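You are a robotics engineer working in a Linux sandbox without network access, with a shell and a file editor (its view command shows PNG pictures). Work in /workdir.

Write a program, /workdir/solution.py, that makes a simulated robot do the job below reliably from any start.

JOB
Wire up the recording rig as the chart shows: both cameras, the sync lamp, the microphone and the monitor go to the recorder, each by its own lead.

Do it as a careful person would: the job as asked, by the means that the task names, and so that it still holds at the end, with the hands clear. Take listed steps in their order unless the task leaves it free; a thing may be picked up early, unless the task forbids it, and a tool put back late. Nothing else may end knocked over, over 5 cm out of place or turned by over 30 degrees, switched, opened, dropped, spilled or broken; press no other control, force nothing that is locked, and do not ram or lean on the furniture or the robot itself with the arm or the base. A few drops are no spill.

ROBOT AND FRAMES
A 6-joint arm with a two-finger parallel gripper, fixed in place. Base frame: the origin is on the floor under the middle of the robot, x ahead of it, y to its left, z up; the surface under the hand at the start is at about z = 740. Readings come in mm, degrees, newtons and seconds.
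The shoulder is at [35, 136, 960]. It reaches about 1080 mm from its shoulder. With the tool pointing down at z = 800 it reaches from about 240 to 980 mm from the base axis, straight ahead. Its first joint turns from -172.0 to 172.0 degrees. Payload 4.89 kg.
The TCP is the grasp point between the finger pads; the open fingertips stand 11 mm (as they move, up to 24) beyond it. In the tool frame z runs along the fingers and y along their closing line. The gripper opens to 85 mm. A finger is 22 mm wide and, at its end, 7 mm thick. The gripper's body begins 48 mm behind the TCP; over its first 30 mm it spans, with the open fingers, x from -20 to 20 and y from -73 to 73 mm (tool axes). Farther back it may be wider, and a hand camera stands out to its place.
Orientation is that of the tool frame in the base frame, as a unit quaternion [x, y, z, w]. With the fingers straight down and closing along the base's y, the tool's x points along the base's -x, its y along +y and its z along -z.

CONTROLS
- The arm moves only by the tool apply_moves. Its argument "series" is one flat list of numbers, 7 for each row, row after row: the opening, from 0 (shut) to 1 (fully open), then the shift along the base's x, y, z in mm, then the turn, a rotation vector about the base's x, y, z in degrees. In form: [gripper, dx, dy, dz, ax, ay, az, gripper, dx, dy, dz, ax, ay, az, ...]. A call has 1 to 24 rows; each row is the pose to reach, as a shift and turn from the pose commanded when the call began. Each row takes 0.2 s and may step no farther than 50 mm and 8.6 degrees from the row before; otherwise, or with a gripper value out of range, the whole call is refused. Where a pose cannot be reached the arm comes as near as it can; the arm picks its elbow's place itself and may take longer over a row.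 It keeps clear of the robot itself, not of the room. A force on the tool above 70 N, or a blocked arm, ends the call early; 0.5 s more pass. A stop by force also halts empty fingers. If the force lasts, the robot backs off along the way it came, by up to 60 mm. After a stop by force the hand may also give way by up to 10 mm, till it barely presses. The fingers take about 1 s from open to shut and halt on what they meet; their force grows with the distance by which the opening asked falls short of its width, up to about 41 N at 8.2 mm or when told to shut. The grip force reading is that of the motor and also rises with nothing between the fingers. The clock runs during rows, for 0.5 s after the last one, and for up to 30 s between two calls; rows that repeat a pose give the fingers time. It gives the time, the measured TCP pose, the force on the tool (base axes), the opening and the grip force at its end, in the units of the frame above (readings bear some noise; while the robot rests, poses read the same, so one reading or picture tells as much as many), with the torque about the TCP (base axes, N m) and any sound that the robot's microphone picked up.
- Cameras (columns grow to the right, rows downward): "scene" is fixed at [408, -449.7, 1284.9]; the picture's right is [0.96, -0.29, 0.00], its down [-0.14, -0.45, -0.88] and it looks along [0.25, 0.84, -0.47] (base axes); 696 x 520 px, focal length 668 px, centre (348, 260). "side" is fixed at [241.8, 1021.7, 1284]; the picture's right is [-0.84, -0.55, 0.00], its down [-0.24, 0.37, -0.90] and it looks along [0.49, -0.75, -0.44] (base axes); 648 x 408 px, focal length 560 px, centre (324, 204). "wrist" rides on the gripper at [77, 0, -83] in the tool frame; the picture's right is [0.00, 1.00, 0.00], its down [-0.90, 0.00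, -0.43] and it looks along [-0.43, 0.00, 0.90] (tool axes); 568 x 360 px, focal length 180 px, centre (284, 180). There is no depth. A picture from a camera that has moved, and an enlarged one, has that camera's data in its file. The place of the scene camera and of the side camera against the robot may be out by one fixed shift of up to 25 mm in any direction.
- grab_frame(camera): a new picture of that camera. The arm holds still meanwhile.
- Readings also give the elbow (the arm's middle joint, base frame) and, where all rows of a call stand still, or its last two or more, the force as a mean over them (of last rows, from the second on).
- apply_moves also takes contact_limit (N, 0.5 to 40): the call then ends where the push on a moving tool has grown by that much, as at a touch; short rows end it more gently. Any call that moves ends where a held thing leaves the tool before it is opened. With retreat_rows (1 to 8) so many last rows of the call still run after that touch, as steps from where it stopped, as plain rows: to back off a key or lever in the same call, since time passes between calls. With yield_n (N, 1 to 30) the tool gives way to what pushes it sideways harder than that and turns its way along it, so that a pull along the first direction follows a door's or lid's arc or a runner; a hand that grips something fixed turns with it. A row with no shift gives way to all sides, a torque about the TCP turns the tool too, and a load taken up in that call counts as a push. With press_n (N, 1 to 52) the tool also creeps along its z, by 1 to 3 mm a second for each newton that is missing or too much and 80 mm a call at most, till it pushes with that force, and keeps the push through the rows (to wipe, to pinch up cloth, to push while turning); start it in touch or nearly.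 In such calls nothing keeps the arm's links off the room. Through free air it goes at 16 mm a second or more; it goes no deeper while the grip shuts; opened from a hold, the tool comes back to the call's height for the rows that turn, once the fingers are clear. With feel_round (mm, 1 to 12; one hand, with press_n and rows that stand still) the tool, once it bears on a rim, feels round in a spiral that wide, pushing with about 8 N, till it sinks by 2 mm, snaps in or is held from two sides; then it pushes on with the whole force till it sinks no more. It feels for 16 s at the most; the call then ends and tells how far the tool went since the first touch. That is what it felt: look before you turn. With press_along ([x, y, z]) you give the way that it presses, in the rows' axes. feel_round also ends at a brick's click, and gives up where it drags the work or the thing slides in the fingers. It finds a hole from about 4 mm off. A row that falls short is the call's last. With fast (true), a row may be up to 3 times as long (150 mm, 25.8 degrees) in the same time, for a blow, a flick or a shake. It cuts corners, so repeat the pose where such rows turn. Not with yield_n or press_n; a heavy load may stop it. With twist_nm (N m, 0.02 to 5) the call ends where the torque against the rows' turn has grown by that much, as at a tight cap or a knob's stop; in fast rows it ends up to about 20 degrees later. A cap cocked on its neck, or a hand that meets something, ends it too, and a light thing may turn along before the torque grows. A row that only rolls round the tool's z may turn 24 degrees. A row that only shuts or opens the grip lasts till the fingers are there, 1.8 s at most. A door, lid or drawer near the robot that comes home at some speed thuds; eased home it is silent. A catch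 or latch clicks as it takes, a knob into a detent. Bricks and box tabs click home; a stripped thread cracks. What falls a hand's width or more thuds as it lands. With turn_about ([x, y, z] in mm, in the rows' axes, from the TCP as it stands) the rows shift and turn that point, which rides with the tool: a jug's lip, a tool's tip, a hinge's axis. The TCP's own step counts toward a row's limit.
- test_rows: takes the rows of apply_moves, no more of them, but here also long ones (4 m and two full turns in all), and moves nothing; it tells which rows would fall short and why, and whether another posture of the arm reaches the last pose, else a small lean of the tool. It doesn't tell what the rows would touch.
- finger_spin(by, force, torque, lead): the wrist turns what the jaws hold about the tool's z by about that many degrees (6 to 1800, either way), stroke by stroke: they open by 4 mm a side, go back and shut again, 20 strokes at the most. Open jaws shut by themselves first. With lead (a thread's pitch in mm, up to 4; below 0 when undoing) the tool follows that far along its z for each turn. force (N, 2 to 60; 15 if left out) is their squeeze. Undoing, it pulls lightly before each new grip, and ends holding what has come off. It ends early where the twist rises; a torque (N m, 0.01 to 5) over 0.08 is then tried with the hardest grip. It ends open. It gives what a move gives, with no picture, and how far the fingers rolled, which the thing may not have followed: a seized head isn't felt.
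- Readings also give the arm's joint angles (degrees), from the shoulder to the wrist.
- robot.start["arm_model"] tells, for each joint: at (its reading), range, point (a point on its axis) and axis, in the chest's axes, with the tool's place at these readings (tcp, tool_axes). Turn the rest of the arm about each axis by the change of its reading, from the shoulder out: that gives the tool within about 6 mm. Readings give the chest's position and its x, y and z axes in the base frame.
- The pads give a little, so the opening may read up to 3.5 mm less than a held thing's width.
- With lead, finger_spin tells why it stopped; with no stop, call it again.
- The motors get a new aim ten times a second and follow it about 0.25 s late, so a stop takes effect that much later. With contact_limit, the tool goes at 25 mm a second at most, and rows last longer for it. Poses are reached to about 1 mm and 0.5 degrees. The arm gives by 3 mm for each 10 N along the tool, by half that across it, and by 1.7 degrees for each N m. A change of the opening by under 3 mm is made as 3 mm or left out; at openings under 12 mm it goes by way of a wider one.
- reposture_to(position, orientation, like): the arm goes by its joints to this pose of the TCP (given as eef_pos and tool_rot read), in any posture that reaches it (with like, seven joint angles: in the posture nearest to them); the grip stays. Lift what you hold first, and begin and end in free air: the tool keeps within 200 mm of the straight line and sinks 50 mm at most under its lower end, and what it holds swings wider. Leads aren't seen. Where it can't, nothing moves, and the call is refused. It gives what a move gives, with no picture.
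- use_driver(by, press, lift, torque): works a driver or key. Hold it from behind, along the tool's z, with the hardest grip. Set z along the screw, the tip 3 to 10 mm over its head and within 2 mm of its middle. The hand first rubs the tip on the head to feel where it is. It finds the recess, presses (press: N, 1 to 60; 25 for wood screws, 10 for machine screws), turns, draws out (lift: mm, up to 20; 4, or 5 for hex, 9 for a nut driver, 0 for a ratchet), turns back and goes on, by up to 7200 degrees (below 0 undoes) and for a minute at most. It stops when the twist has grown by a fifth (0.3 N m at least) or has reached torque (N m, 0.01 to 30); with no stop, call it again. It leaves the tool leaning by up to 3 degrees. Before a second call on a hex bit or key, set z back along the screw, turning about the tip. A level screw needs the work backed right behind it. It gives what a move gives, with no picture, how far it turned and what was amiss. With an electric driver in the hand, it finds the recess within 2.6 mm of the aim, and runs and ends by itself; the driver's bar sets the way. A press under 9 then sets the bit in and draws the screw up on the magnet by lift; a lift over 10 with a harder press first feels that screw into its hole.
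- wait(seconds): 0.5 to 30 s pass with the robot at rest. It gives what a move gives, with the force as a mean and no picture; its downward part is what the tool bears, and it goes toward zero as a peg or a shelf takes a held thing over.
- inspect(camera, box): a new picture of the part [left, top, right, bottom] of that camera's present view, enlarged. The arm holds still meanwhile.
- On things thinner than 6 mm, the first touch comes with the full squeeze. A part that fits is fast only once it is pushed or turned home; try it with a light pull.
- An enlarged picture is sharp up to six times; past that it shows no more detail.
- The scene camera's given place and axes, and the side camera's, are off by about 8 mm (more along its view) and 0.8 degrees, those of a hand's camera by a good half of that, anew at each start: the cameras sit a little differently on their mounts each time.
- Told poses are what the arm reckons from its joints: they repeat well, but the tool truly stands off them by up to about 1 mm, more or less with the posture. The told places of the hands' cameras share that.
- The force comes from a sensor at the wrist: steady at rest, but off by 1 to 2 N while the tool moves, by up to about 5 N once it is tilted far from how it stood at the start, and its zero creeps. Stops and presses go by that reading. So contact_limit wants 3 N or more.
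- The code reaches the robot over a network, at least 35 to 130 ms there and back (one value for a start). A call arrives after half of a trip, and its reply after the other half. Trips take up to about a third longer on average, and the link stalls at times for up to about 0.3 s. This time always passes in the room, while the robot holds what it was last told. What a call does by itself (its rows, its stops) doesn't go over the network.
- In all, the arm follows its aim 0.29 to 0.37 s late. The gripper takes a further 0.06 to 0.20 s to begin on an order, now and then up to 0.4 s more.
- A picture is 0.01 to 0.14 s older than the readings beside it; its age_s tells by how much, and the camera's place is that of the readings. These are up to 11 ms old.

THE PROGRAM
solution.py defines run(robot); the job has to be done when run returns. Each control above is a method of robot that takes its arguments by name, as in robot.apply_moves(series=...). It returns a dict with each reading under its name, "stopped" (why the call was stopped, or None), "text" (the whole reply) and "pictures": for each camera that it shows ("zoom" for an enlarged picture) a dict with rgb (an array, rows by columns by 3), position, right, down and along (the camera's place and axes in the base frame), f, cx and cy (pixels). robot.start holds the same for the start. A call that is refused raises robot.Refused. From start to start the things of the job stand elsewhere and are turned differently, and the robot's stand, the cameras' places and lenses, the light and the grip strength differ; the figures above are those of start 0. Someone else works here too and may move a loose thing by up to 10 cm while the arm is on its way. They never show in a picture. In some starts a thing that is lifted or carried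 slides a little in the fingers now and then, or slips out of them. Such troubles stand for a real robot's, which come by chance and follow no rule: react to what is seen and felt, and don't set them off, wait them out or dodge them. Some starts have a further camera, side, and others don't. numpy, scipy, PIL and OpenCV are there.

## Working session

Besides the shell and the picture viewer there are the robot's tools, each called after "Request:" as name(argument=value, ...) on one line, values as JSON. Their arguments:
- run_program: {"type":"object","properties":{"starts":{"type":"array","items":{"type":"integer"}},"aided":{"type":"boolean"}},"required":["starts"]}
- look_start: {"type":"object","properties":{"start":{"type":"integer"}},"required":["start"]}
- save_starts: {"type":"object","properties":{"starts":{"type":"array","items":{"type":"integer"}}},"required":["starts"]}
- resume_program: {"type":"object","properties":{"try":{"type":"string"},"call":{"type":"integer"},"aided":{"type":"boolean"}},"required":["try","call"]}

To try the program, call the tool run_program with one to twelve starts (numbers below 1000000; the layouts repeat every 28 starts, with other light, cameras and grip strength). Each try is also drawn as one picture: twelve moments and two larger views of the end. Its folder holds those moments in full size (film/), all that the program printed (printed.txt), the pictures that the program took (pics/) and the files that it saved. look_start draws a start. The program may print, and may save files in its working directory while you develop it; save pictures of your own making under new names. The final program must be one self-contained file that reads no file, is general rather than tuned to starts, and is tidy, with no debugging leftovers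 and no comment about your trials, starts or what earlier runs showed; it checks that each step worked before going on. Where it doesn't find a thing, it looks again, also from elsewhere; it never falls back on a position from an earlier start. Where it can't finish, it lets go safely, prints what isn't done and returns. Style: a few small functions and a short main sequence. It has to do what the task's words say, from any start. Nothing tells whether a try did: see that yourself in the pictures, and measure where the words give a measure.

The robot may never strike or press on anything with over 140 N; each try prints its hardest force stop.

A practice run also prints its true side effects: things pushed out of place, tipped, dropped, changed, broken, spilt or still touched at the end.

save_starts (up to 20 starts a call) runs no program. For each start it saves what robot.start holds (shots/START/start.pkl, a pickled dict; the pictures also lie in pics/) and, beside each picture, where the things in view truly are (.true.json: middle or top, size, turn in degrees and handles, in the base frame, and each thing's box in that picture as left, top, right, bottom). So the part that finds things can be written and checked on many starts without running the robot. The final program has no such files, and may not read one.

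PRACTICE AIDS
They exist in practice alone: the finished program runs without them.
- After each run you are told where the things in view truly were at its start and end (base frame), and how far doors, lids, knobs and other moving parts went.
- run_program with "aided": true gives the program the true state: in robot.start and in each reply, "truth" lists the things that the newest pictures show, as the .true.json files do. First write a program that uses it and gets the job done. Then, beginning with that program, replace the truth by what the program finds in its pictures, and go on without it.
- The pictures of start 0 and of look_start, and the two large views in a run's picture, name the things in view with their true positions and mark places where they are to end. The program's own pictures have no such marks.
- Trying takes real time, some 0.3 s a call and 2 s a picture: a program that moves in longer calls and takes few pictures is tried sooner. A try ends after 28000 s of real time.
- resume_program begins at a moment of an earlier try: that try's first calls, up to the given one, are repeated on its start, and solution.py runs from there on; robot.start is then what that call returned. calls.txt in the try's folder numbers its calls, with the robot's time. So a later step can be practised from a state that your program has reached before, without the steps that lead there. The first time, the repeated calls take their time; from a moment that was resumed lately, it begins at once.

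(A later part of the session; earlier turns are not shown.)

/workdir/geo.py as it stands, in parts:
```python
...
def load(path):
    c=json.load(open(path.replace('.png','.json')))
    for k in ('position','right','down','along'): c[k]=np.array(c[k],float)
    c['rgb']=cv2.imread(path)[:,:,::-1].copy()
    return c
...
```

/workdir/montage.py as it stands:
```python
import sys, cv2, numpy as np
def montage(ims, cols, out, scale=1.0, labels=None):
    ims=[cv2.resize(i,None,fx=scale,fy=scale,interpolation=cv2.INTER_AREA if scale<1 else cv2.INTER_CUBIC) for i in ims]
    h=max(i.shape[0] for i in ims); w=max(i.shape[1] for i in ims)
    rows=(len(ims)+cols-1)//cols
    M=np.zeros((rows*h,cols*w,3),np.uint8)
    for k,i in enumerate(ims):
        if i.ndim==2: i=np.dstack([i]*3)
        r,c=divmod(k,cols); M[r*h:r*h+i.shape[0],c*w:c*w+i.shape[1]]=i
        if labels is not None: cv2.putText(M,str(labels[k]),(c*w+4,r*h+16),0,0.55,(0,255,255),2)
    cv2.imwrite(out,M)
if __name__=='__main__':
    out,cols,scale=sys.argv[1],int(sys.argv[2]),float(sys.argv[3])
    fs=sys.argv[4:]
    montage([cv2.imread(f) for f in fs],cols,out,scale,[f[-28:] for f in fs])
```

```bash
cd /workdir; mkdir -p src; cat > src/1_head.py <<'EOF'
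"""Wires up the recording rig: finds the sockets, then plugs in the five leads one after another."""
from collections import namedtuple

import cv2
import numpy as np
from scipy.optimize import least_squares
from scipy.spatial.transform import Rotation as Rot

# The chart: each lead's colour, its kind of plug, its device and its socket on the recorder.
Lead = namedtuple('Lead', 'colour kind device socket')
CHART = [Lead('blue', 'usb', 'white camera', 'CAM 1'), Lead('orange', 'barrel', 'sync lamp', 'SYNC'),
         Lead('red', 'jack', 'microphone', 'MIC'), Lead('white', 'hdmi', 'monitor', 'SCREEN'),
         Lead('yellow', 'usb', 'black camera', 'CAM 2')]

# The hardware, in mm. A plug's frame lies at its shoulder, with x along its nose and z up.
Kind = namedtuple('Kind', 'width nose hole')
KINDS = {'usb': Kind(16, 13, (13.6, 9.6)), 'hdmi': Kind(20, 9, (15.6, 6.1)),
         'barrel': Kind(13, 10, (7.1,)), 'jack': Kind(13, 14, (5.1,))}
BODY, THICK, RELIEF, PLATE, SOCKET_HEIGHT = 28.0, 13.0, 10.0, (27.2, 21.2), 42.0
RECORDER = {'CAM 1': (115, 'usb'), 'SYNC': (69, 'barrel'), 'MIC': (23, 'jack'), 'PHONES': (-23, 'jack'),
            'SCREEN': (-69, 'hdmi'), 'CAM 2': (-115, 'usb')}
DEVICES = {'white camera': (385.5, 'usb'), 'sync lamp': (291, 'barrel'), 'microphone': (201, 'jack'),
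           'monitor': (-244, 'hdmi'), 'black camera': (-382.5, 'usb')}
SOCKETS = {**RECORDER, **DEVICES}
# What stands on the table, as blocks: middle and half width along the row, front, height.
BLOCKS = [(0, 425, 0, 72), (385, 35, 0, 150), (291, 35, 0, 125), (201, 25, 0, 200), (-244, 90, -35, 230),
          (-382, 35, 0, 150), (0, 450, -140, 330)]
# The hand and wrist, as boxes in the tool frame: middle and half size.
HAND_BOXES = [((0, 0, 5), (10, 21, 18)), ((0, 0, -35), (20, 48, 17)), ((0, 0, -65), (20, 68, 13)),
              ((-8, 0, -95), (47, 38, 20)), ((82, 0, -93), (13, 13, 13)), ((0, 0, -160), (42, 42, 45)),
              ((0, 0, -250), (65, 65, 50))]
CAMERA, CAMERA_LOOK = np.array([77.0, 0.0, -83.0]), np.array([-0.43, 0.0, 0.903])
TABLE, FINGERTIP, TRAVEL_HEIGHT = 740.0, 24.3, 240.0
UP = np.array([0.0, 0.0, 1.0])

# Colours as (log r/g, log b/g), once the table's green is balanced.
TABLE_GREEN = np.array([115.0, 155.0, 125.0])
HUES = {'table': (-0.30, -0.215), 'white': (0.0, -0.05), 'blue': (-0.45, 0.55), 'orange': (0.58, -0.8),
        'red': (1.0, -0.14), 'yellow': (0.05, -0.84)}

Pose = namedtuple('Pose', 'place turn')


class Failed(Exception):
    """A step did not work."""


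def level(heading):
    return np.array([np.cos(np.radians(heading)), np.sin(np.radians(heading)), 0.0])


def facing(heading, roll=0.0, pitch=0.0):
    return Rot.from_euler('ZYX', [heading, pitch, roll], degrees=True)


def heading_of(vector):
    return np.degrees(np.arctan2(vector[1], vector[0]))


def attitude(heading, lean, roll=0.0):
    """The tool pointing down, with its fingertips leaning forward along the heading."""
    return Rot.from_euler('ZXY', [heading, roll, 180 - lean], degrees=True)


def join(a, b):
    return Pose(a.place + a.turn.apply(b.place), a.turn * b.turn)


def inverse(a):
    return Pose(-a.turn.inv().apply(a.place), a.turn.inv())


def grid(middle, right, up, width, height, step):
    a = np.arange(-round(width / 2 / step), round(width / 2 / step) + 1) * step
    b = np.arange(-round(height / 2 / step), round(height / 2 / step) + 1) * step
    return middle + a[None, :, None] * right - b[:, None, None] * up


EOF
cat > src/2_hand.py <<'EOF'
class View:
    """A picture of the wrist camera; mount corrects the camera's told place and axes."""

    def __init__(self, picture, mount):
        self.rgb = np.asarray(picture['rgb'])
        self.f, self.centre = picture['f'], np.array([picture['cx'], picture['cy']])
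        axes = np.column_stack([picture['right'], picture['down'], picture['along']])
        self.told = Pose(np.array(picture['position'], float), Rot.from_matrix(axes))
        self.correct(mount)

    def correct(self, mount):
        self.place, turn = join(self.told, Pose(mount[:3], Rot.from_rotvec(mount[3:6], degrees=True)))
        self.axes = turn.as_matrix()
        return self

    def pixel(self, points):
        d = (np.asarray(points) - self.place) @ self.axes
        return self.centre + self.f * d[..., :2] / np.maximum(d[..., 2:], 1e-3)

    def ray(self, pixel):
        return self.axes @ np.append((pixel - self.centre) / self.f, 1)

    def sample(self, image, points):
        return read_pixels(image, self.pixel(points))


def read_pixels(image, pixels):
    uv = np.clip(pixels - 0.5, -1e4, 1e4).astype(np.float32)
    return cv2.remap(image, uv[..., 0], uv[..., 1], cv2.INTER_LINEAR)


def stretch(pose):
    """How many mm of reach the arm has left at this pose, and the angle of its first joint."""
    fingers = pose.turn.apply(UP)
    wrist = pose.place - 242 * fingers - [60, 0, 960]
    swing = heading_of(wrist) - np.degrees(np.arcsin(134 / max(np.hypot(*wrist[:2]), 134)))
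    link = np.cross(fingers, level(swing + 90))
    return 817 - np.linalg.norm(wrist - 134 * level(swing + 90) - 100 * link / np.linalg.norm(link)), swing


def angles(pose):
    """Heading, lean and roll of the tool, the heading within the wrist's range."""
    heading, roll, pitch = pose.turn.as_euler('ZXY', degrees=True)
    swing = stretch(pose)[1]
    return np.array([(heading - swing + 180) % 360 - 180 + swing, 180 - pitch % 360, roll])


def reachable(pose, spare=5.0):
    left, swing = stretch(pose)
    return left > spare and abs(angles(pose)[0] - swing) < 168


class Hand:
    def __init__(self, robot):
        self.robot, self.reply = robot, robot.start
        self.opening, self.mount = 85.0, np.zeros(6)

    @property
    def pose(self):
        return Pose(np.array(self.reply['eef_pos'], float), Rot.from_quat(self.reply['tool_rot']))

    @property
    def force(self):
        return np.array(self.reply.get('mean force') or self.reply['force'], float)

    def send(self, rows, **options):
        series = [float(v) for row in rows for v in (self.opening / 85, *row)]
        self.reply = self.robot.apply_moves(series=series, **options)
        return not self.reply['stopped'] and 'out of reach' not in self.reply['text']

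    def move(self, place, turn=None, step=45.0, **options):
        """Goes to a pose; False where something stopped the hand on the way."""
        while True:
            start = self.pose
            goal = Pose(np.array(place, float), start.turn if turn is None else turn)
            shift, spin = goal.place - start.place, angles(goal) - angles(start)
            n = int(max(np.linalg.norm(shift) / step, np.linalg.norm(spin) / 7)) + 1
            rows = [(*shift * k / n, *(attitude(*angles(start) + spin * k / n) * start.turn.inv()).as_rotvec(degrees=True))
                    for k in range(1, min(n, 20) + 1)]
            if not self.send(rows + rows[-1:], **options):
                return False
            if n <= 20:
                return True

    def go(self, *goal, **options):
        if not self.move(*goal, **options):
            raise Failed('the hand was stopped on its way')

    def settle(self, pose):
        for _ in range(4):
            self.go(*pose, step=15)
            if np.linalg.norm(self.pose.place - pose.place) < 0.3:
                break

    def nudge(self, shift, step=1.0):
        n = min(int(np.linalg.norm(shift) / step) + 1, 22)
        return self.send([(*shift * min(k, n) / n, 0, 0, 0) for k in range(1, n + 3)])

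    def grip(self, opening):
        self.opening = opening
        self.send([(0,) * 6] * 3)
        return self.reply['grip_width']

    def travel(self, place, turn):
        """Takes the empty hand to a pose, over everything on the table."""
        here, height = self.pose.place, TABLE + TRAVEL_HEIGHT
        if here[2] < height - 5:
            self.move([here[0] - 20, here[1], height])
        self.go([*place[:2], max(place[2], height)], turn)
        if place[2] < height:
            self.go(place, turn)

    def look(self, target, zoom):
        view = View(self.robot.grab_frame(camera='wrist')['pictures']['wrist'], self.mount)
        size = np.array(view.rgb.shape[1::-1])
        half = size / zoom / 2
        middle = np.clip(view.pixel(target), half + 0.01, size - half - 0.01)
        box = [float(v) for v in (*(middle - half), *(middle + half))]
        return View(self.robot.inspect(camera='wrist', box=box)['pictures']['zoom'], self.mount)


def aimed_at(target, turn, distance):
    """The pose from which the camera has the target in the middle of its picture."""
    return Pose(target - turn.apply(CAMERA + distance * CAMERA_LOOK), turn)


EOF
cat > src/3_rig.py <<'EOF'
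class Rig:
    """The row of devices. Its frame runs out from their faces, to the left along them, and up from the table."""

    def __init__(self, middle, heading):
        self.heading, self.origin = heading, np.append(middle[:2], TABLE)
        self.axes = np.array([level(heading + 180), level(heading + 90), UP])
        self.sockets = {name: self.point(0, left, SOCKET_HEIGHT) for name, (left, _) in SOCKETS.items()}
        self.filled = set()

    def point(self, out, left, height):
        return self.origin + np.array([out, left, height]) @ self.axes

    def local(self, points):
        return (points - self.origin) @ self.axes.T

    def room_for(self, pose, margin=4.0):
        """Whether the hand, at this pose, is clear of the devices, the chart and the plugs that are in."""
        lattice = np.stack(np.meshgrid(*[np.linspace(-1, 1, 7)] * 3), -1).reshape(-1, 3)
        points = np.vstack([middle + lattice * half for middle, half in HAND_BOXES])
        out, left, height = self.local(pose.place + pose.turn.apply(points)).T
        plugs = [(SOCKETS[name][0], 10, 55, 50) for name in self.filled]
        return not any(np.any((abs(left - middle) < half + margin) & (out < front + margin) & (height < top + margin))
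                       for middle, half, front, top in BLOCKS + plugs)


def plate_picture(kind, width, height, step):
    a, _, b = np.abs(grid(np.zeros(3), level(0), UP, width, height, step)).transpose(2, 0, 1)
    hole = KINDS[kind].hole
    outside = np.hypot(a, b) - hole[0] / 2 if len(hole) == 1 else np.maximum(a - hole[0] / 2, b - hole[1] / 2)
    inside = np.minimum(PLATE[0] / 2 - a, PLATE[1] / 2 - b)
    return np.clip(np.minimum(outside, inside) / step + 0.5, 0, 1).astype(np.float32)


def match_recorder(view):
    """The best match of the recorder's six socket plates: its score, their middle and the rig's heading."""
    grey = cv2.GaussianBlur(np.log(view.rgb.mean(2).astype(np.float32) + 20), (0, 0), 0.8)
    model = np.hstack([plate_picture(kind, 44, 32, 2) for _, kind in RECORDER.values()])
    best = (-1, None, None)
    for heading in np.arange(-12, 12.1, 1.5):
        right = level(heading - 90)
        for distance in np.arange(120, 640, 4):
            middle = np.append(view.place[:2], TABLE + SOCKET_HEIGHT) + distance * level(heading)
            strip = view.sample(grey, grid(middle, right, UP, 900, 32, 2))
            fit = cv2.matchTemplate(strip, model, cv2.TM_CCOEFF_NORMED)[0]
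            if fit.max() > best[0]:
                best = (fit.max(), middle + right * (2 * fit.argmax() + model.shape[1] - 451), heading)
    return best


def match_hole(view, guess, heading, kind, reach, step=0.2):
    """The pixel of a socket's hole, within reach of the guess, or None."""
    right = level(heading - 90)
    patch = view.sample(view.rgb.mean(2).astype(np.float32), grid(guess, right, UP, 25 + 2 * reach, 19 + 2 * reach, step))
    fit = cv2.matchTemplate(patch, plate_picture(kind, 25, 19, step), cv2.TM_CCOEFF_NORMED)
    i, j = np.unravel_index(fit.argmax(), fit.shape)
    if fit[i, j] < 0.7 or not (0 < i < fit.shape[0] - 1 and 0 < j < fit.shape[1] - 1):
        return None
    return view.pixel(guess + step * ((j - (fit.shape[1] - 1) / 2) * right - (i - (fit.shape[0] - 1) / 2) * UP))


def calibrate(hand, middle, heading):
    """Fits the camera's mount and the recorder's pose to views of its sockets from all sides."""
    views = []
    for swing, lean, roll, distance in [(0, 20, 0, 330), (-30, 20, 0, 220), (0, 20, 20, 220), (0, 5, 0, 220),
                                        (0, 20, -20, 220), (30, 20, 0, 220), (0, 40, 0, 220)]:
        hand.go(*aimed_at(middle, attitude(heading + swing, lean, roll), distance))
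        views.append(hand.look(middle, 2))

    def socket(x, name):
        return x[6:9] + level(x[9] + 90) * RECORDER[name][0]

    def misfit(x):
        return np.append([view.correct(x).pixel(socket(x, name)) - pixel for view, name, pixel in seen], x[:3] / 30)

    x = np.r_[np.zeros(6), middle, heading]
    for reach in (9, 2, 2):
        seen = [(view, name, match_hole(view.correct(x), socket(x, name), x[9], kind, reach))
                for view in views for name, (_, kind) in RECORDER.items()]
        seen = [hole for hole in seen if hole[2] is not None]
        if len(seen) < 12:
            raise Failed("the recorder's sockets are not seen clearly")
        x = least_squares(misfit, x, loss='soft_l1').x
    hand.mount = x[:6]
    return Rig(x[6:9], x[9])


def find_rig(hand):
    for station in [(450, 330, 1020), (400, 480, 1020), (400, 180, 1020), (500, 330, 1060)]:
        try:
            hand.travel(station, attitude(0, 25))
            score, middle, heading = match_recorder(hand.look(np.add(station, (270, 0, -240)), 2))
            if score > 0.5:
                return calibrate(hand, middle, heading)
        except Failed:
            continue
    raise Failed('the recorder was not found')


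def measure_socket(hand, rig, name):
    """Looks at a socket from two sides and puts it where the lines of sight cross."""
    guess, sights = rig.sockets[name], []
    inward = -np.sign(SOCKETS[name][0])
    for lean, aside, distance in [(30, 0, 190), (30, 70, 190), (40, 35, 230), (20, 110, 230), (30, 160, 260)]:
        place, turn = aimed_at(guess + aside * inward * rig.axes[1], attitude(rig.heading, lean), distance)
        if reachable(Pose(place, turn)) and hand.move(place, turn):
            view = hand.look(guess, 6)
            pixel = match_hole(view, guess, rig.heading, SOCKETS[name][1], 7)
            if pixel is not None:
                sights.append((view.place, view.ray(pixel)))
        if len(sights) == 2:
            across = [np.eye(3) - np.outer(ray, ray) / (ray @ ray) for _, ray in sights]
            return np.linalg.solve(sum(across), sum(a @ place for a, (place, _) in zip(across, sights)))
    raise Failed(f'the socket {name} was not found')


EOF
cat > src/4_see.py <<'EOF'
def colours(view):
    """Each pixel's hue, and its brightness against the table's."""
    rgb = cv2.GaussianBlur(view.rgb.astype(np.float32), (0, 0), 0.7) + 2
    r, g, b = rgb.transpose(2, 0, 1)
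    green = (g > 1.12 * r) & (g > 1.03 * b) & (g > 70)
    rgb *= TABLE_GREEN / (np.median(rgb[green], axis=0) if green.sum() > 2000 else TABLE_GREEN)
    hue = np.log(rgb[..., ::2] / rgb[..., 1:2])
    return hue / np.maximum(np.linalg.norm(hue, axis=2, keepdims=True), 1), rgb.max(2) / TABLE_GREEN[1]


def masks(view):
    """For the table and for each lead's colour, the pixels that show it."""
    hue, bright = colours(view)
    nearest = np.argmin([np.linalg.norm(hue - h, axis=2) for h in HUES.values()], axis=0)
    return {name: ((nearest == k) & (bright > (0.8 if name == 'white' else 0.25))).astype(np.float32)
            for k, name in enumerate(HUES)}


class Survey:
    """A map of the table in front of the rig, a cell to the mm."""

    def __init__(self, hand, rig):
        self.cells = grid(rig.point(200, 20, 5), rig.axes[1], -rig.axes[0], 1100, 400, 1)
        self.maps = {name: np.zeros(self.cells.shape[:2], bool) for name in HUES}
        lefts = rig.local(self.cells)[..., 1]
        stations = [(-290, lefts < -140), (10, abs(lefts - 10) <= 150), (310, lefts > 160)]
        for left, part in stations[::-1 if rig.local(hand.pose.place)[1] > 0 else 1]:
            turn = attitude(rig.heading, -5)
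            place = next(p for p in (rig.point(out, left, 390) - turn.apply(CAMERA) for out in range(190, 600, 20))
                         if reachable(Pose(p, turn)))
            hand.travel(place, turn)
            view = hand.look(rig.point(150, left, 0), 1.8)
            for name, mask in masks(view).items():
                self.maps[name] |= part & (view.sample(mask, self.cells) > 0.5)
        green = cv2.morphologyEx(self.maps['table'].astype(np.uint8), cv2.MORPH_OPEN, np.ones((15, 15)))
        self.top = cv2.fillConvexPoly(np.zeros_like(green), cv2.convexHull(cv2.findNonZero(green)), 1) > 0

    def plugs(self, lead):
        """Where plugs of this lead seem to lie, the clearest first."""
        mask = (self.maps[lead.colour] & self.top).astype(np.float32)
        offsets = self.cells[:71, :71] - self.cells[35, 35]
        half, nose = KINDS[lead.kind].width / 2, KINDS[lead.kind].nose
        scores = []
        for heading in range(0, 360, 8):
            x, y = offsets @ level(heading), abs(offsets @ level(heading + 90))
            body, tail = (abs(x) < 13) & (y < half - 1), (abs(x + 22) < 7) & (y < 2)
            around = ((abs(x) < 14) & (abs(y - half - 5) < 2) | (abs(x + 22) < 4) & (abs(y - 8) < 2.5)
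                      | (abs(x - 19 - nose) < 3) & (y < 6))
            kernel = body / body.sum() + 0.3 * tail / tail.sum() - around / around.sum()
            scores.append(cv2.filter2D(mask, -1, kernel.astype(np.float32), borderType=cv2.BORDER_CONSTANT))
        best, headings, found = np.max(scores, 0), 8 * np.argmax(scores, 0), []
        while best.max() > 0.7 and len(found) < 4:
            i, j = np.unravel_index(best.argmax(), best.shape)
            place = self.cells[i, j] + BODY / 2 * level(headings[i, j])
            found.append(Pose(np.append(place[:2], TABLE + THICK / 2), facing(headings[i, j])))
            cv2.circle(best, (int(j), int(i)), 20, 0, -1)
        return found


def plug_parts(kind):
    """Points whose hulls are the plug's body and its strain relief."""
    ring = np.array([level(a)[[2, 0, 1]] for a in range(0, 360, 10)])
    back = -level(0)
    relief = np.vstack([BODY * back + 4 * ring, (BODY + RELIEF) * back + 2.6 * ring])
    if len(KINDS[kind].hole) == 1:
        return np.vstack([THICK / 2 * ring, (BODY - 1.2) * back + THICK / 2 * ring, BODY * back + 5.3 * ring]), relief
    signs = np.stack(np.meshgrid(*[(-1, 1)] * 3), -1).reshape(-1, 1, 3)
    rounding = np.array([(1, 0, 0), (0, 1, 0), (0, 0, 1), (.7, .7, 0), (.7, 0, .7), (0, .7, .7), (.58, .58, .58)])
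    corners = signs * (np.array([BODY, KINDS[kind].width, THICK]) / 2 - 1.5 + 1.5 * rounding)
    return corners.reshape(-1, 3) + BODY / 2 * back, relief


def outline(view, part, pose):
    """Points on the silhouette of a part, in the plug's frame, and their outward normals in the picture."""
    pixels = view.pixel(pose.place + pose.turn.apply(part))
    hull = cv2.convexHull(pixels.astype(np.float32), returnPoints=False).ravel()
    hull = np.append(hull, hull[0])
    sides = np.diff(pixels[hull], axis=0)
    lengths = np.linalg.norm(sides, axis=1)
    at = np.interp(np.arange(0, lengths.sum(), 4), np.append(0, lengths.cumsum()), np.arange(len(hull)))
    k, share = at.astype(int), at[:, None] % 1
    return part[hull[k]] * (1 - share) + part[hull[k + 1]] * share, sides[k] @ [[0, -1], [1, 0]] / lengths[k, None]


def likeness(view, colour):
    """How much each pixel looks like a lead of this colour, from 0 to 1."""
    hue, bright = colours(view)
    own = np.linalg.norm(hue - HUES[colour], axis=2)
    other = np.min([np.linalg.norm(hue - h, axis=2) for name, h in HUES.items() if name != colour], axis=0)
    lit = (bright - 0.5) / 0.7 if colour == 'white' else (bright - 0.08) / 0.15
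    return (np.clip(0.5 + (other - own) / (other + own), 0, 1) * np.clip(lit, 0, 1)).astype(np.float32)


def edges(view, image, lead, pose, reach):
    """Seeks the plug's edge across its expected outline: model points, normals, pixels found, and their strength."""
    points, normals = map(np.vstack, zip(*[outline(view, part, pose) for part in plug_parts(lead.kind)]))
    scale = view.f / np.linalg.norm(pose.place - view.place)
    steps = np.arange(-round(reach * scale) - 5, round(reach * scale) + 6)
    pixels = view.pixel(pose.place + pose.turn.apply(points))
    profile = read_pixels(image, pixels[:, None] + steps[:, None] * normals[:, None])
    fall = cv2.filter2D(profile, -1, np.array([[.1, .2, .3, .4, 0, -.4, -.3, -.2, -.1]]))[:, 4:-4]
    nearest = (fall * np.exp(-0.5 * (steps[4:-4] / steps[-5]) ** 2)).argmax(1)
    return points, normals, pixels + steps[4:-4][nearest, None] * normals, np.clip(fall.max(1) / 0.5, 0, 1) ** 2


def fit_plug(views, lead, guess, doubt):
    """Fits the plug's outline to the views. doubt: by how many mm and degrees the guess may be off, in its own axes.

    Gives the pose, and the share of the outline that was found in the worst view."""
    images = [likeness(view, lead.colour) for view in views]

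    def moved(x):
        return join(guess, Pose(x[:3], Rot.from_rotvec(x[3:], degrees=True)))

    def gaps(x):
        place, turn = moved(x)
        return [np.sum((view.pixel(place + turn.apply(points)) - pixels) * normals, 1) * strength
                for view, (points, normals, pixels, strength) in zip(views, found)]

    x = np.zeros(6)
    for reach in (6, 5, 3, 2, 1, 1):
        found = [edges(view, image, lead, moved(x), reach) for view, image in zip(views, images)]
        x = least_squares(lambda x: np.concatenate([*gaps(x), 3 * x / doubt]), x, loss='soft_l1', f_scale=reach).x
    return moved(x), min(np.mean((f[3] > 0.4) & (abs(gap) < 2.5)) for f, gap in zip(found, gaps(x)))


EOF
cat > src/dev_tools.py <<'EOF'
import pickle
np.set_printoptions(suppress=True, linewidth=200, precision=1)
LOG = open('log.txt', 'w')
def log(*a): print(*a, file=LOG, flush=True)
SH = {'blue': 12.5, 'yellow': 12.5, 'orange': 14, 'red': 12, 'white': 14.5}
def true_plugs(things, colour):
    return [Pose(np.array(t['centre']) + level(t['yaw'] + 90) * SH[colour] + 0.5 * UP, facing(t['yaw'] + 90)) for t in things if t['name'] == colour + ' plug']
def ps(p): return '%s %s' % (p.place.round(1), p.turn.as_euler('ZYX', degrees=True).round(1))
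EOF
cat > src/exp1.py <<'EOF'
def grasp_of(lean):
    s, c = np.sin(np.radians(lean)), np.cos(np.radians(lean))
    return Pose(np.array([-(8 * c + 21.3 * s + 6), 0, 21.3 * c + 8 * s + 4 - 6.5]), attitude(0, lean))
def run(robot):
    hand = Hand(robot); D = {'plugs': [], 'held': []}
    rig = find_rig(hand)
    log('mount', hand.mount, rig.origin, rig.heading)
    hand.go(*aimed_at(rig.sockets['white camera'] - 160 * rig.axes[1], attitude(rig.heading, 30), 260))
    for n in sorted(SOCKETS, key=lambda n: -SOCKETS[n][0]):
        try: log(n, rig.local(measure_socket(hand, rig, n)))
        except Failed as e: log(e)
    s = Survey(hand, rig); D['survey'] = s.maps, s.top; D['rig'] = rig.origin, rig.heading, hand.mount
    things = robot.grab_frame(camera='side')['truth'] + robot.start['truth']
    for lead in CHART:
        for k, p in enumerate(s.plugs(lead)):
            T = true_plugs(things, lead.colour); t = min(T, key=lambda t: np.linalg.norm(t.place - p.place))
            log(lead.colour, ps(p), 'true', ps(t))
            mid = join(p, Pose(np.array([-14, 0, 0]), facing(0))).place
            turn = attitude(rig.heading, 0)
            hand.travel(mid + 270 * UP + 95 * rig.axes[0] - turn.apply(CAMERA), turn)
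            v = hand.look(mid, 6); v2 = None
            tool = join(t, grasp_of(30))
            if rig.room_for(tool) and reachable(tool):
                hand.opening = 30
                hand.travel(tool.place + 35 * UP, tool.turn)
                v2 = hand.look(mid, 5)
                if k == 0:
                    hand.move(tool.place + 10 * UP); hand.move(tool.place, tool.turn, contact_limit=5)
                    w = hand.grip(0); at = hand.pose
                    v3 = hand.look(mid, 6); hand.move(tool.place + 36 * UP); v4 = hand.look(mid + 36 * UP, 6)
                    D['held'].append((lead.colour, t.place, t.turn.as_quat(), vars(v3).copy(), vars(v4).copy(), at.place, at.turn.as_quat(), hand.pose.place, hand.pose.turn.as_quat()))
                    log('  width', w, hand.reply['grasp_force'])
                    hand.move(tool.place + 1 * UP, contact_limit=5); hand.grip(30)
                hand.opening = 85; hand.move(hand.pose.place + 100 * UP) if k else (setattr(hand, 'opening', 30), hand.move(hand.pose.place + 100 * UP), setattr(hand, 'opening', 85))
            D['plugs'].append((lead.colour, p.place, p.turn.as_quat(), t.place, t.turn.as_quat(), vars(v).copy(), v2 and vars(v2).copy()))
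    for L in (D['plugs'], D['held']):
        for e in L:
            for x in e:
                if isinstance(x, dict): x.pop('told')
    pickle.dump(D, open('D.pkl', 'wb'))
EOF
cat src/1_head.py src/2_hand.py src/3_rig.py src/4_see.py > lib.py; cat lib.py src/dev_tools.py src/exp1.py > solution.py; python3 -c "import solution"
```

```text
(no output)
```

Request:
run_program(starts=[25,4,16], aided=true)

```text
start 25: the program crashed; ended at 315 s after 295 calls; force stops 0; side effects: none; picture: runs/011_start25/film.png
truly, at the start (base frame, mm): blue lead middle [591.0, 184.0, 743.0]; blue plug middle [619.0, 330.0, 746.0], turned -19.0 degrees; blue plug middle [657.0, 317.0, 746.0], turned -19.0 degrees; orange lead middle [557.0, 529.0, 743.0]; orange plug middle [509.0, 389.0, 746.0], turned 169.0 degrees; orange plug middle [549.0, 384.0, 746.0], turned 168.0 degrees; red lead middle [702.0, 38.0, 743.0]; red plug middle [686.0, 186.0, 746.0], turned -2.0 degrees; red plug middle [726.0, 185.0, 746.0], turned -2.0 degrees; white lead middle [623.0, 681.0, 743.0]; white plug middle [559.0, 549.0, 746.0], turned 164.0 degrees; white plug middle [598.0, 536.0, 746.0], turned 162.0 degrees; yellow lead middle [691.0, 566.0, 743.0]; yellow plug middle [613.0, 446.0, 746.0], turned 146.0 degrees; yellow plug middle [646.0, 424.0, 746.0], turned 146.0 degrees
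truly, at the end (base frame, mm): blue lead middle [591.0, 184.0, 743.0]; blue plug middle [619.0, 330.0, 746.0], turned -19.0 degrees; blue plug middle [657.0, 317.0, 746.0], turned -19.0 degrees; orange lead middle [557.0, 529.0, 743.0]; orange plug middle [510.0, 389.0, 747.0], turned 168.0 degrees; orange plug middle [549.0, 384.0, 747.0], turned 168.0 degrees; red lead middle [702.0, 38.0, 743.0]; red plug middle [686.0, 186.0, 746.0], turned -2.0 degrees; red plug middle [726.0, 185.0, 746.0], turned -2.0 degrees; white lead middle [622.0, 681.0, 743.0]; white plug middle [559.0, 549.0, 746.0], turned 164.0 degrees; white plug middle [598.0, 536.0, 746.0], turned 162.0 degrees; yellow lead middle [691.0, 566.0, 743.0]; yellow plug middle [613.0, 446.0, 746.0], turned 146.0 degrees; yellow plug middle [646.0, 424.0, 746.0], turned 146.0 degrees; wiring chart middle [994.0, 380.0, 903.0], turned -94.0 degrees
Traceback (most recent call last):
  File "solution.py", line 473, in run
    hand.travel(mid + 270 * UP + 95 * rig.axes[0] - turn.apply(CAMERA), turn)
    ~~~~~~~~~~~^^^^^^^^^^^^^^^^^^^^^^^^^^^^^^^^^^^^^^^^^^^^^^^^^^^^^^^^^^^^^^
  File "solution.py", line 187, in travel
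    self.go([*place[:2], max(place[2], height)], turn)
    ~~~~~~~^^^^^^^^^^^^^^^^^^^^^^^^^^^^^^^^^^^^^^^^^^^
  File "solution.py", line 165, in go
    raise Failed('the hand was stopped on its way')
<run_path>.Failed: the hand was stopped on its way

start 4: the program ran to its end; ended at 329 s after 303 calls; force stops 0; side effects: none; picture: runs/011_start4/film.png
truly, at the start (base frame, mm): blue lead middle [584.0, 96.0, 743.0]; blue plug middle [547.0, 240.0, 746.0], turned 7.0 degrees; blue plug middle [586.0, 245.0, 746.0], turned 7.0 degrees; orange lead middle [447.0, 488.0, 743.0]; orange plug middle [429.0, 356.0, 746.0], turned 158.0 degrees; orange plug middle [467.0, 341.0, 746.0], turned 158.0 degrees; red lead middle [513.0, 230.0, 743.0]; red plug middle [563.0, 360.0, 746.0], turned -14.0 degrees; red plug middle [602.0, 351.0, 746.0], turned -14.0 degrees; white lead middle [412.0, 574.0, 743.0]; white plug middle [408.0, 427.0, 746.0], turned -174.0 degrees; white plug middle [448.0, 432.0, 746.0], turned -174.0 degrees; yellow lead middle [613.0, 579.0, 743.0]; yellow plug middle [551.0, 457.0, 746.0], turned 142.0 degrees; yellow plug middle [582.0, 432.0, 746.0], turned 142.0 degrees
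truly, at the end (base frame, mm): blue lead middle [584.0, 96.0, 743.0]; blue plug middle [547.0, 240.0, 746.0], turned 7.0 degrees; blue plug middle [586.0, 245.0, 746.0], turned 7.0 degrees; orange lead middle [447.0, 489.0, 743.0]; orange plug middle [423.0, 356.0, 747.0], turned 156.0 degrees; orange plug middle [467.0, 341.0, 746.0], turned 158.0 degrees; red lead middle [513.0, 230.0, 743.0]; red plug middle [563.0, 360.0, 746.0], turned -14.0 degrees; red plug middle [602.0, 351.0, 747.0], turned -14.0 degrees; white lead middle [412.0, 574.0, 743.0]; white plug middle [408.0, 427.0, 746.0], turned -174.0 degrees; white plug middle [448.0, 431.0, 746.0], turned -173.0 degrees; yellow lead middle [613.0, 579.0, 743.0]; yellow plug middle [551.0, 457.0, 746.0], turned 142.0 degrees; yellow plug middle [582.0, 432.0, 746.0], turned 142.0 degrees; wiring chart middle [885.0, 394.0, 903.0], turned -89.0 degrees

start 16: the program crashed; ended at 328 s after 307 calls; force stops 0; side effects: none; picture: runs/011_start16/film.png
truly, at the start (base frame, mm): blue lead middle [543.0, 191.0, 744.0]; blue plug middle [576.0, 336.0, 747.0], turned -19.0 degrees; blue plug middle [612.0, 322.0, 746.0], turned -19.0 degrees; orange lead middle [538.0, 600.0, 746.0]; orange plug middle [514.0, 456.0, 746.0], turned -179.0 degrees; orange plug middle [554.0, 457.0, 746.0], turned -179.0 degrees; red lead middle [510.0, 313.0, 743.0]; red plug middle [432.0, 439.0, 746.0], turned 24.0 degrees; red plug middle [468.0, 456.0, 746.0], turned 24.0 degrees; white lead middle [445.0, 718.0, 743.0]; white plug middle [459.0, 572.0, 746.0], turned -167.0 degrees; white plug middle [498.0, 581.0, 746.0], turned -167.0 degrees; yellow lead middle [579.0, 728.0, 743.0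]; yellow plug middle [548.0, 591.0, 746.0], turned 160.0 degrees; yellow plug middle [586.0, 577.0, 746.0], turned 160.0 degrees
truly, at the end (base frame, mm): blue lead middle [543.0, 191.0, 744.0]; blue plug middle [576.0, 336.0, 747.0], turned -18.0 degrees; blue plug middle [612.0, 322.0, 746.0], turned -19.0 degrees; orange lead middle [538.0, 600.0, 746.0]; orange plug middle [514.0, 457.0, 747.0], turned -179.0 degrees; orange plug middle [554.0, 457.0, 747.0], turned -179.0 degrees; red lead middle [510.0, 312.0, 743.0]; red plug middle [432.0, 439.0, 746.0], turned 24.0 degrees; red plug middle [468.0, 456.0, 747.0], turned 24.0 degrees; white lead middle [445.0, 718.0, 743.0]; white plug middle [460.0, 572.0, 746.0], turned -167.0 degrees; white plug middle [498.0, 581.0, 746.0], turned -167.0 degrees; yellow lead middle [579.0, 728.0, 743.0]; yellow plug middle [548.0, 591.0, 746.0], turned 160.0 degrees; yellow plug middle [586.0, 577.0, 746.0], turned 160.0 degrees; wiring chart middle [901.0, 445.0, 903.0], turned -92.0 degrees
Traceback (most recent call last):
  File "solution.py", line 473, in run
    hand.travel(mid + 270 * UP + 95 * rig.axes[0] - turn.apply(CAMERA), turn)
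    ~~~~~~~~~~~^^^^^^^^^^^^^^^^^^^^^^^^^^^^^^^^^^^^^^^^^^^^^^^^^^^^^^^^^^^^^^
  File "solution.py", line 187, in travel
    self.go([*place[:2], max(place[2], height)], turn)
    ~~~~~~~^^^^^^^^^^^^^^^^^^^^^^^^^^^^^^^^^^^^^^^^^^^
  File "solution.py", line 165, in go
    raise Failed('the hand was stopped on its way')
<run_path>.Failed: the hand was stopped on its way
```

```bash
cd /workdir; for s in 25 4 16; do cat runs/011_start$s/log.txt; done; tail -3 runs/011_start25/calls.txt | cut -c1-300
```

```text
mount [-3.9  1.2  3.   0.  -0.2  0.4] [748.6 369.7 740. ] -0.21164686211859493
white camera [  2.1 384.6  41.9]
sync lamp [  0.5 290.   40.8]
microphone [  0.5 199.8  41. ]
CAM 1 [  0.5 114.8  41.4]
SYNC [ 0.  68.8 41.3]
MIC [-0.9 23.  40.8]
PHONES [ -0.  -23.2  41.1]
SCREEN [ -0.9 -69.2  40.8]
CAM 2 [  -0.5 -115.2   41.4]
monitor [  -0.5 -245.    41.6]
black camera [  -1.  -385.1   41.4]
blue [620.8 342.5 746.5] [72.  0.  0.] true [623.1 341.8 746.5] [71.  0.  0.]
  width 15.9 25.6
blue [658.7 329.4 746.5] [72.  0.  0.] true [661.1 328.8 746.5] [71.  0.  0.]
blue [610.9 295.3 746.5] [-96.   0.   0.] true [623.1 341.8 746.5] [71.  0.  0.]
blue [648.9 282.2 746.5] [-96.   0.   0.] true [661.1 328.8 746.5] [71.  0.  0.]
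orange [543.3 370.9 746.5] [-104.    0.    0.] true [546.1 370.3 746.5] [-102.    0.    0.]
  width 12.7 25.9
orange [504.3 376.  746.5] [-104.    0.    0.] true [506.3 375.3 746.5] [-101.    0.    0.]
orange [510.2 423.6 746.5] [88.  0.  0.] true [506.3 375.3 746.5] [-101.    0.    0.]
orange [549.2 418.5 746.5] [88.  0.  0.] true [546.1 370.3 746.5] [-102.    0.    0.]
red [726.4 197.8 746.5] [88.  0.  0.] true [726.4 197.  746.5] [88.  0.  0.]
red [685.4 199.  746.5] [88.  0.  0.] true [686.4 198.  746.5] [88.  0.  0.]
red [719.5 150.2 746.5] [-104.    0.    0.] true [726.4 197.  746.5] [88.  0.  0.]
red [679.5 151.4 746.5] [-104.    0.    0.] true [686.4 198.  746.5] [88.  0.  0.]
white [556.9 534.8 746.5] [-104.    0.    0.] true [555.  535.1 746.5] [-106.    0.    0.]
  width 20.0 26.1
white [594.8 521.7 746.5] [-104.    0.    0.] true [593.5 522.2 746.5] [-108.    0.    0.]
white [613.1 565.9 746.5] [56.  0.  0.] true [593.5 522.2 746.5] [-108.    0.    0.]
white [560.9 582.3 746.5] [96.  0.  0.] true [555.  535.1 746.5] [-106.    0.    0.]
yellow [638.2 417.1 746.5] [-128.    0.    0.] true [639.  413.6 746.5] [-124.    0.    0.]
yellow [604.3 439.2 746.5] [-128.    0.    0.] true [606.  435.6 746.5] [-124.    0.    0.]
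yellow [743.1 652.7 746.5] [88.  0.  0.] true [606.  435.6 746.5] [-124.    0.    0.]
mount [ 4.8  3.6 -5.8  0.2 -0.1 -0.4] [649.4 371.4 740. ] 0.0915947066212027
white camera [ -0.  384.9  42.3]
sync lamp [ -0.  290.   42.2]
microphone [ -0.4 200.   41.8]
CAM 1 [  0.  114.8  42. ]
SYNC [ 0. 69. 42.]
MIC [-0.5 23.  41.5]
PHONES [ -0.3 -23.   41.7]
SCREEN [  0.4 -68.8  42.2]
CAM 2 [   0.4 -115.2   42. ]
monitor [  -0.4 -245.4   41.4]
black camera [   1.3 -384.8   42.4]
blue [586.2 256.2 746.5] [96.  0.  0.] true [584.5 257.4 746.5] [97.  0.  0.]
blue [546.2 251.2 746.5] [96.  0.  0.] true [545.5 252.4 746.5] [97.  0.  0.]
blue [587.2 208.4 746.5] [-96.   0.   0.] true [584.5 257.4 746.5] [97.  0.  0.]
blue [555.  203.9 746.5] [-72.   0.   0.] true [545.5 252.4 746.5] [97.  0.  0.]
orange [424.2 344.1 746.5] [-112.    0.    0.] true [423.8 343.  746.5] [-112.    0.    0.]
  width 12.9 23.7
orange [461.2 328.1 746.5] [-112.    0.    0.] true [461.8 328.  746.5] [-112.    0.    0.]
orange [481.6 371.7 746.5] [64.  0.  0.] true [461.8 328.  746.5] [-112.    0.    0.]
orange [444.6 387.6 746.5] [64.  0.  0.] true [423.8 343.  746.5] [-112.    0.    0.]
red [564.9 374.  746.5] [80.  0.  0.] true [565.9 371.6 746.5] [76.  0.  0.]
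  width 12.9 23.5
red [606.8 363.6 746.5] [72.  0.  0.] true [604.9 362.6 746.5] [76.  0.  0.]
red [558.  326.3 746.5] [-96.   0.   0.] true [565.9 371.6 746.5] [76.  0.  0.]
red [594.1 316.7 746.5] [-104.    0.    0.] true [604.9 362.6 746.5] [76.  0.  0.]
white [450.8 420.3 746.5] [-80.   0.   0.] true [449.5 417.6 746.5] [-84.   0.   0.]
  width 19.9 24.0
white [406.8 412.  746.5] [-88.   0.   0.] true [409.5 412.6 746.5] [-84.   0.   0.]
white [399.1 459.  746.5] [112.   0.   0.] true [409.5 412.6 746.5] [-84.   0.   0.]
white [440.1 401.1 746.5] [-112.    0.    0.] true [449.5 417.6 746.5] [-84.   0.   0.]
yellow [576.7 425.3 746.5] [-128.    0.    0.] true [574.3 422.1 746.5] [-128.    0.    0.]
yellow [544.7 450.2 746.5] [-128.    0.    0.] true [543.3 447.1 746.5] [-128.    0.    0.]
yellow [609.  461.3 746.5] [40.  0.  0.] true [574.3 422.1 746.5] [-128.    0.    0.]
yellow [649.3 651.7 746.5] [72.  0.  0.] true [543.3 447.1 746.5] [-128.    0.    0.]
mount [ 1.8  2.2  2.4  0.1 -0.3 -0.2] [649.7 471.6 740. ] 0.06882259994405085
white camera [  0.1 385.4  43.1]
sync lamp [ -0.9 290.6  42.3]
microphone [ -0.4 200.2  42.3]
CAM 1 [  0.4 115.   42.9]
SYNC [-0.9 69.4 41.8]
MIC [-0.5 23.  42.2]
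PHONES [ -0.4 -23.2  42.1]
SCREEN [  0.  -69.   42.5]
CAM 2 [   0.2 -115.    42.4]
monitor [   0.9 -245.2   42.6]
black camera [   1.4 -385.    42.7]
blue [614.2 332.9 746.5] [72.  0.  0.] true [616.1 333.8 746.5] [71.  0.  0.]
blue [579.2 347.8 746.5] [72.  0.  0.] true [580.1 347.8 747.5] [71.  0.  0.]
blue [568.4 300.6 746.5] [-96.   0.   0.] true [580.1 347.8 747.5] [71.  0.  0.]
blue [604.5 285.6 746.5] [-96.   0.   0.] true [616.1 333.8 746.5] [71.  0.  0.]
orange [514.2 443.4 746.5] [-88.   0.   0.] true [514.2 442.  746.5] [-89.   0.   0.]
  width 12.9 25.6
orange [554.2 443.5 746.5] [-88.   0.   0.] true [554.2 443.  746.5] [-89.   0.   0.]
orange [518.1 491.2 746.5] [80.  0.  0.] true [514.2 442.  746.5] [-89.   0.   0.]
orange [551.2 491.4 746.5] [96.  0.  0.] true [554.2 443.  746.5] [-89.   0.   0.]
red [427.5 452.3 746.5] [112.   0.   0.] true [427.1 450.  746.5] [114.   0.   0.]
  width 12.9 25.7
red [464.5 468.4 746.5] [112.   0.   0.] true [463.1 467.  746.5] [114.   0.   0.]
red [449.6 409.7 746.5] [-56.   0.   0.] true [427.1 450.  746.5] [114.   0.   0.]
red [486.6 425.8 746.5] [-56.   0.   0.] true [463.1 467.  746.5] [114.   0.   0.]
white [464.9 559.1 746.5] [-72.   0.   0.] true [462.3 557.9 746.5] [-77.   0.   0.]
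  width 20.0 25.4
white [500.  567.6 746.5] [-80.   0.   0.] true [501.3 566.9 746.5] [-77.   0.   0.]
white [446.6 603.5 746.5] [120.   0.   0.] true [462.3 557.9 746.5] [-77.   0.   0.]
white [496.  615.4 746.5] [88.  0.  0.] true [501.3 566.9 746.5] [-77.   0.   0.]
yellow [544.3 583.5 746.5] [-112.    0.    0.] true [543.7 579.3 746.5] [-110.    0.    0.]
yellow [582.3 570.5 746.5] [-112.    0.    0.] true [581.7 565.3 746.5] [-110.    0.    0.]
yellow [600.8 814.5 746.5] [88.  0.  0.] true [543.7 579.3 746.5] [-110.    0.    0.]
293 311.2 s inspect
294 312.6 s apply_moves
295 314.6 s apply_moves
```

```bash
cd /workdir; cat > t_fit.py <<'EOF'
from lib import *
import pickle,sys,time
from montage import montage
np.set_printoptions(suppress=True, linewidth=200, precision=1)
def mk(d):
    v=View.__new__(View); v.__dict__.update(d); return v
def ps(p): return '%s %s' % (p.place.round(1), p.turn.as_euler('ZYX', degrees=True).round(1))
def draw(v,lead,p,like=False):
    im=v.rgb[:,:,::-1].copy()
    if like: im=cv2.cvtColor((likeness(v,lead.colour)*200).astype(np.uint8),cv2.COLOR_GRAY2BGR)
    for part in plug_parts(lead.kind):
        pts,n=outline(v,part,p)
        for q in v.pixel(p.place+p.turn.apply(pts)): cv2.circle(im,(int(q[0]),int(q[1])),1,(255,0,255),-1)
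    return im
L={l.colour:l for l in CHART}
if __name__=='__main__':
    D=pickle.load(open(sys.argv[1]+'/D.pkl','rb')); ims=[]
    for c,pp,pq,tp,tq,v,v2 in D['plugs']:
        g=Pose(pp,Rot.from_quat(pq)); t=Pose(tp,Rot.from_quat(tq)); v=mk(v)
        t0=time.time()
        p,q=fit_plug([v],L[c],g,np.array([10,10,.3,1,1,20]))
        s='%s q %.2f d %s'%(c,q,ps(join(inverse(t),p)))
        if np.linalg.norm(g.place-t.place)<8:
            ims.append(draw(v,L[c],p))
            if v2:
                v2=mk(v2); p2,q2=fit_plug([v,v2],L[c],p,np.array([5,5,5,10,10,10]))
                s+=' | q %.2f %s'%(q2,ps(join(inverse(t),p2))); ims.append(draw(v2,L[c],p2))
        print(s,'%.2fs'%(time.time()-t0))
    for c,tp,tq,v3,v4,p3,q3,p4,q4 in D['held']:
        t=Pose(tp,Rot.from_quat(tq)); a=Pose(p3,Rot.from_quat(q3)); b=Pose(p4,Rot.from_quat(q4))
        rel=join(inverse(a),t)
        for v,h in ((mk(v3),a),(mk(v4),b)):
            g=join(h,rel); p,q=fit_plug([v],L[c],g,np.array([3,2,3,1,6,1]))
            print('held',c,'q %.2f'%q,ps(join(inverse(g),p))); ims.append(draw(v,L[c],p))
    montage(ims,5,'v/a.png',0.55)
EOF
python3 t_fit.py runs/011_start4
```

```text
blue q 0.83 d [ 1.  -0.5 -0. ] [-0.1  0.  -0.1] 0.10s
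blue q 0.84 d [ 1.2  0.3 -0. ] [-0.1 -0.  -0.6] | q 0.70 [ 1.2  0.2 -0.4] [-0.2  0.4 -0.3] 0.26s
blue q 0.16 d [-40.    9.2  -0. ] [152.4   0.    0.1] 0.09s
blue q 0.16 d [-42.4 -10.9  -0. ] [-150.6   -0.     0.1] 0.09s
orange q 0.84 d [-1.4 -0.2  0. ] [-0.1  0.1 -0. ] | q 0.72 [-1.3 -0.   0.2] [-0.2 -1.4 -1.8] 0.26s
orange q 0.84 d [-0.6 -1.1 -0. ] [-0.1  0.1 -0. ] | q 0.71 [-0.7 -0.8 -0. ] [ -0.2  -1.5 -10.5] 0.18s
orange q 0.35 d [-40.7   3.7   0. ] [165.9   0.   -0. ] 0.06s
orange q 0.35 d [-43.    4.9  -0. ] [165.1   0.    0. ] 0.09s
red q 0.81 d [ 1.5  0.5 -0. ] [-0.1 -0.1 -0. ] | q 0.72 [1.5 0.5 0.2] [ 0.3 -1.4 34.9] 0.26s
red q 0.82 d [ 0.8  0.3 -0. ] [-0. -0. -0.] 0.08s
red q 0.38 d [-35.6  -3.5   0. ] [-168.2    0.1    0. ] 0.07s
red q 0.64 d [-26.7   0.7  -0. ] [179.6  -0.    0. ] 0.09s
white q 0.75 d [-1.2  0.1  0. ] [0.  0.1 0. ] | q 0.68 [-1.2 -0.2  1.1] [ 0.2 -1.4  0.5] 0.24s
white q 0.56 d [-1.8  0.1  0. ] [0.  0.1 0. ] | q 0.55 [-1.7  0.4  0.9] [ 0.6 -2.1  3. ] 0.26s
white q 0.13 d [-39.8 -10.9  -0. ] [-145.1   -0.    -0. ] 0.09s
white q 0.18 d [ 10.8 -12.   -0. ] [-36.   0.   0.] 0.09s
yellow q 0.83 d [-1.7 -0.8 -0. ] [ 0.4  0.7 -0.4] 0.11s
yellow q 0.83 d [-1.5 -0.8  0. ] [ 0.3  0.8 -0.5] 0.09s
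yellow q 0.15 d [-44.8   9.   -0. ] [152.5  -0.   -0.1] 0.10s
yellow q 0.16 d [-223.6  -34.7   -0. ] [-168.    -0.    -0.1] 0.09s
held orange q 0.51 [-0.  -0.8 -0.4] [-0.7 -1.6 -0. ]
held orange q 0.53 [ 1.3 -1.2 -0.9] [-0.7 -1.1 -0. ]
held red q 0.52 [ 2.6  0.5 -0.6] [ 0.  -1.4 -0.1]
held red q 0.55 [ 3.   0.2 -0.5] [-0.1 -0.9 -0.1]
held white q 0.59 [ 1.4 -0.2 -0.9] [ 0.6 -0.5 -0.3]
held white q 0.49 [ 2.5 -0.1 -1.3] [ 0.3 -1.1  0.1]
```

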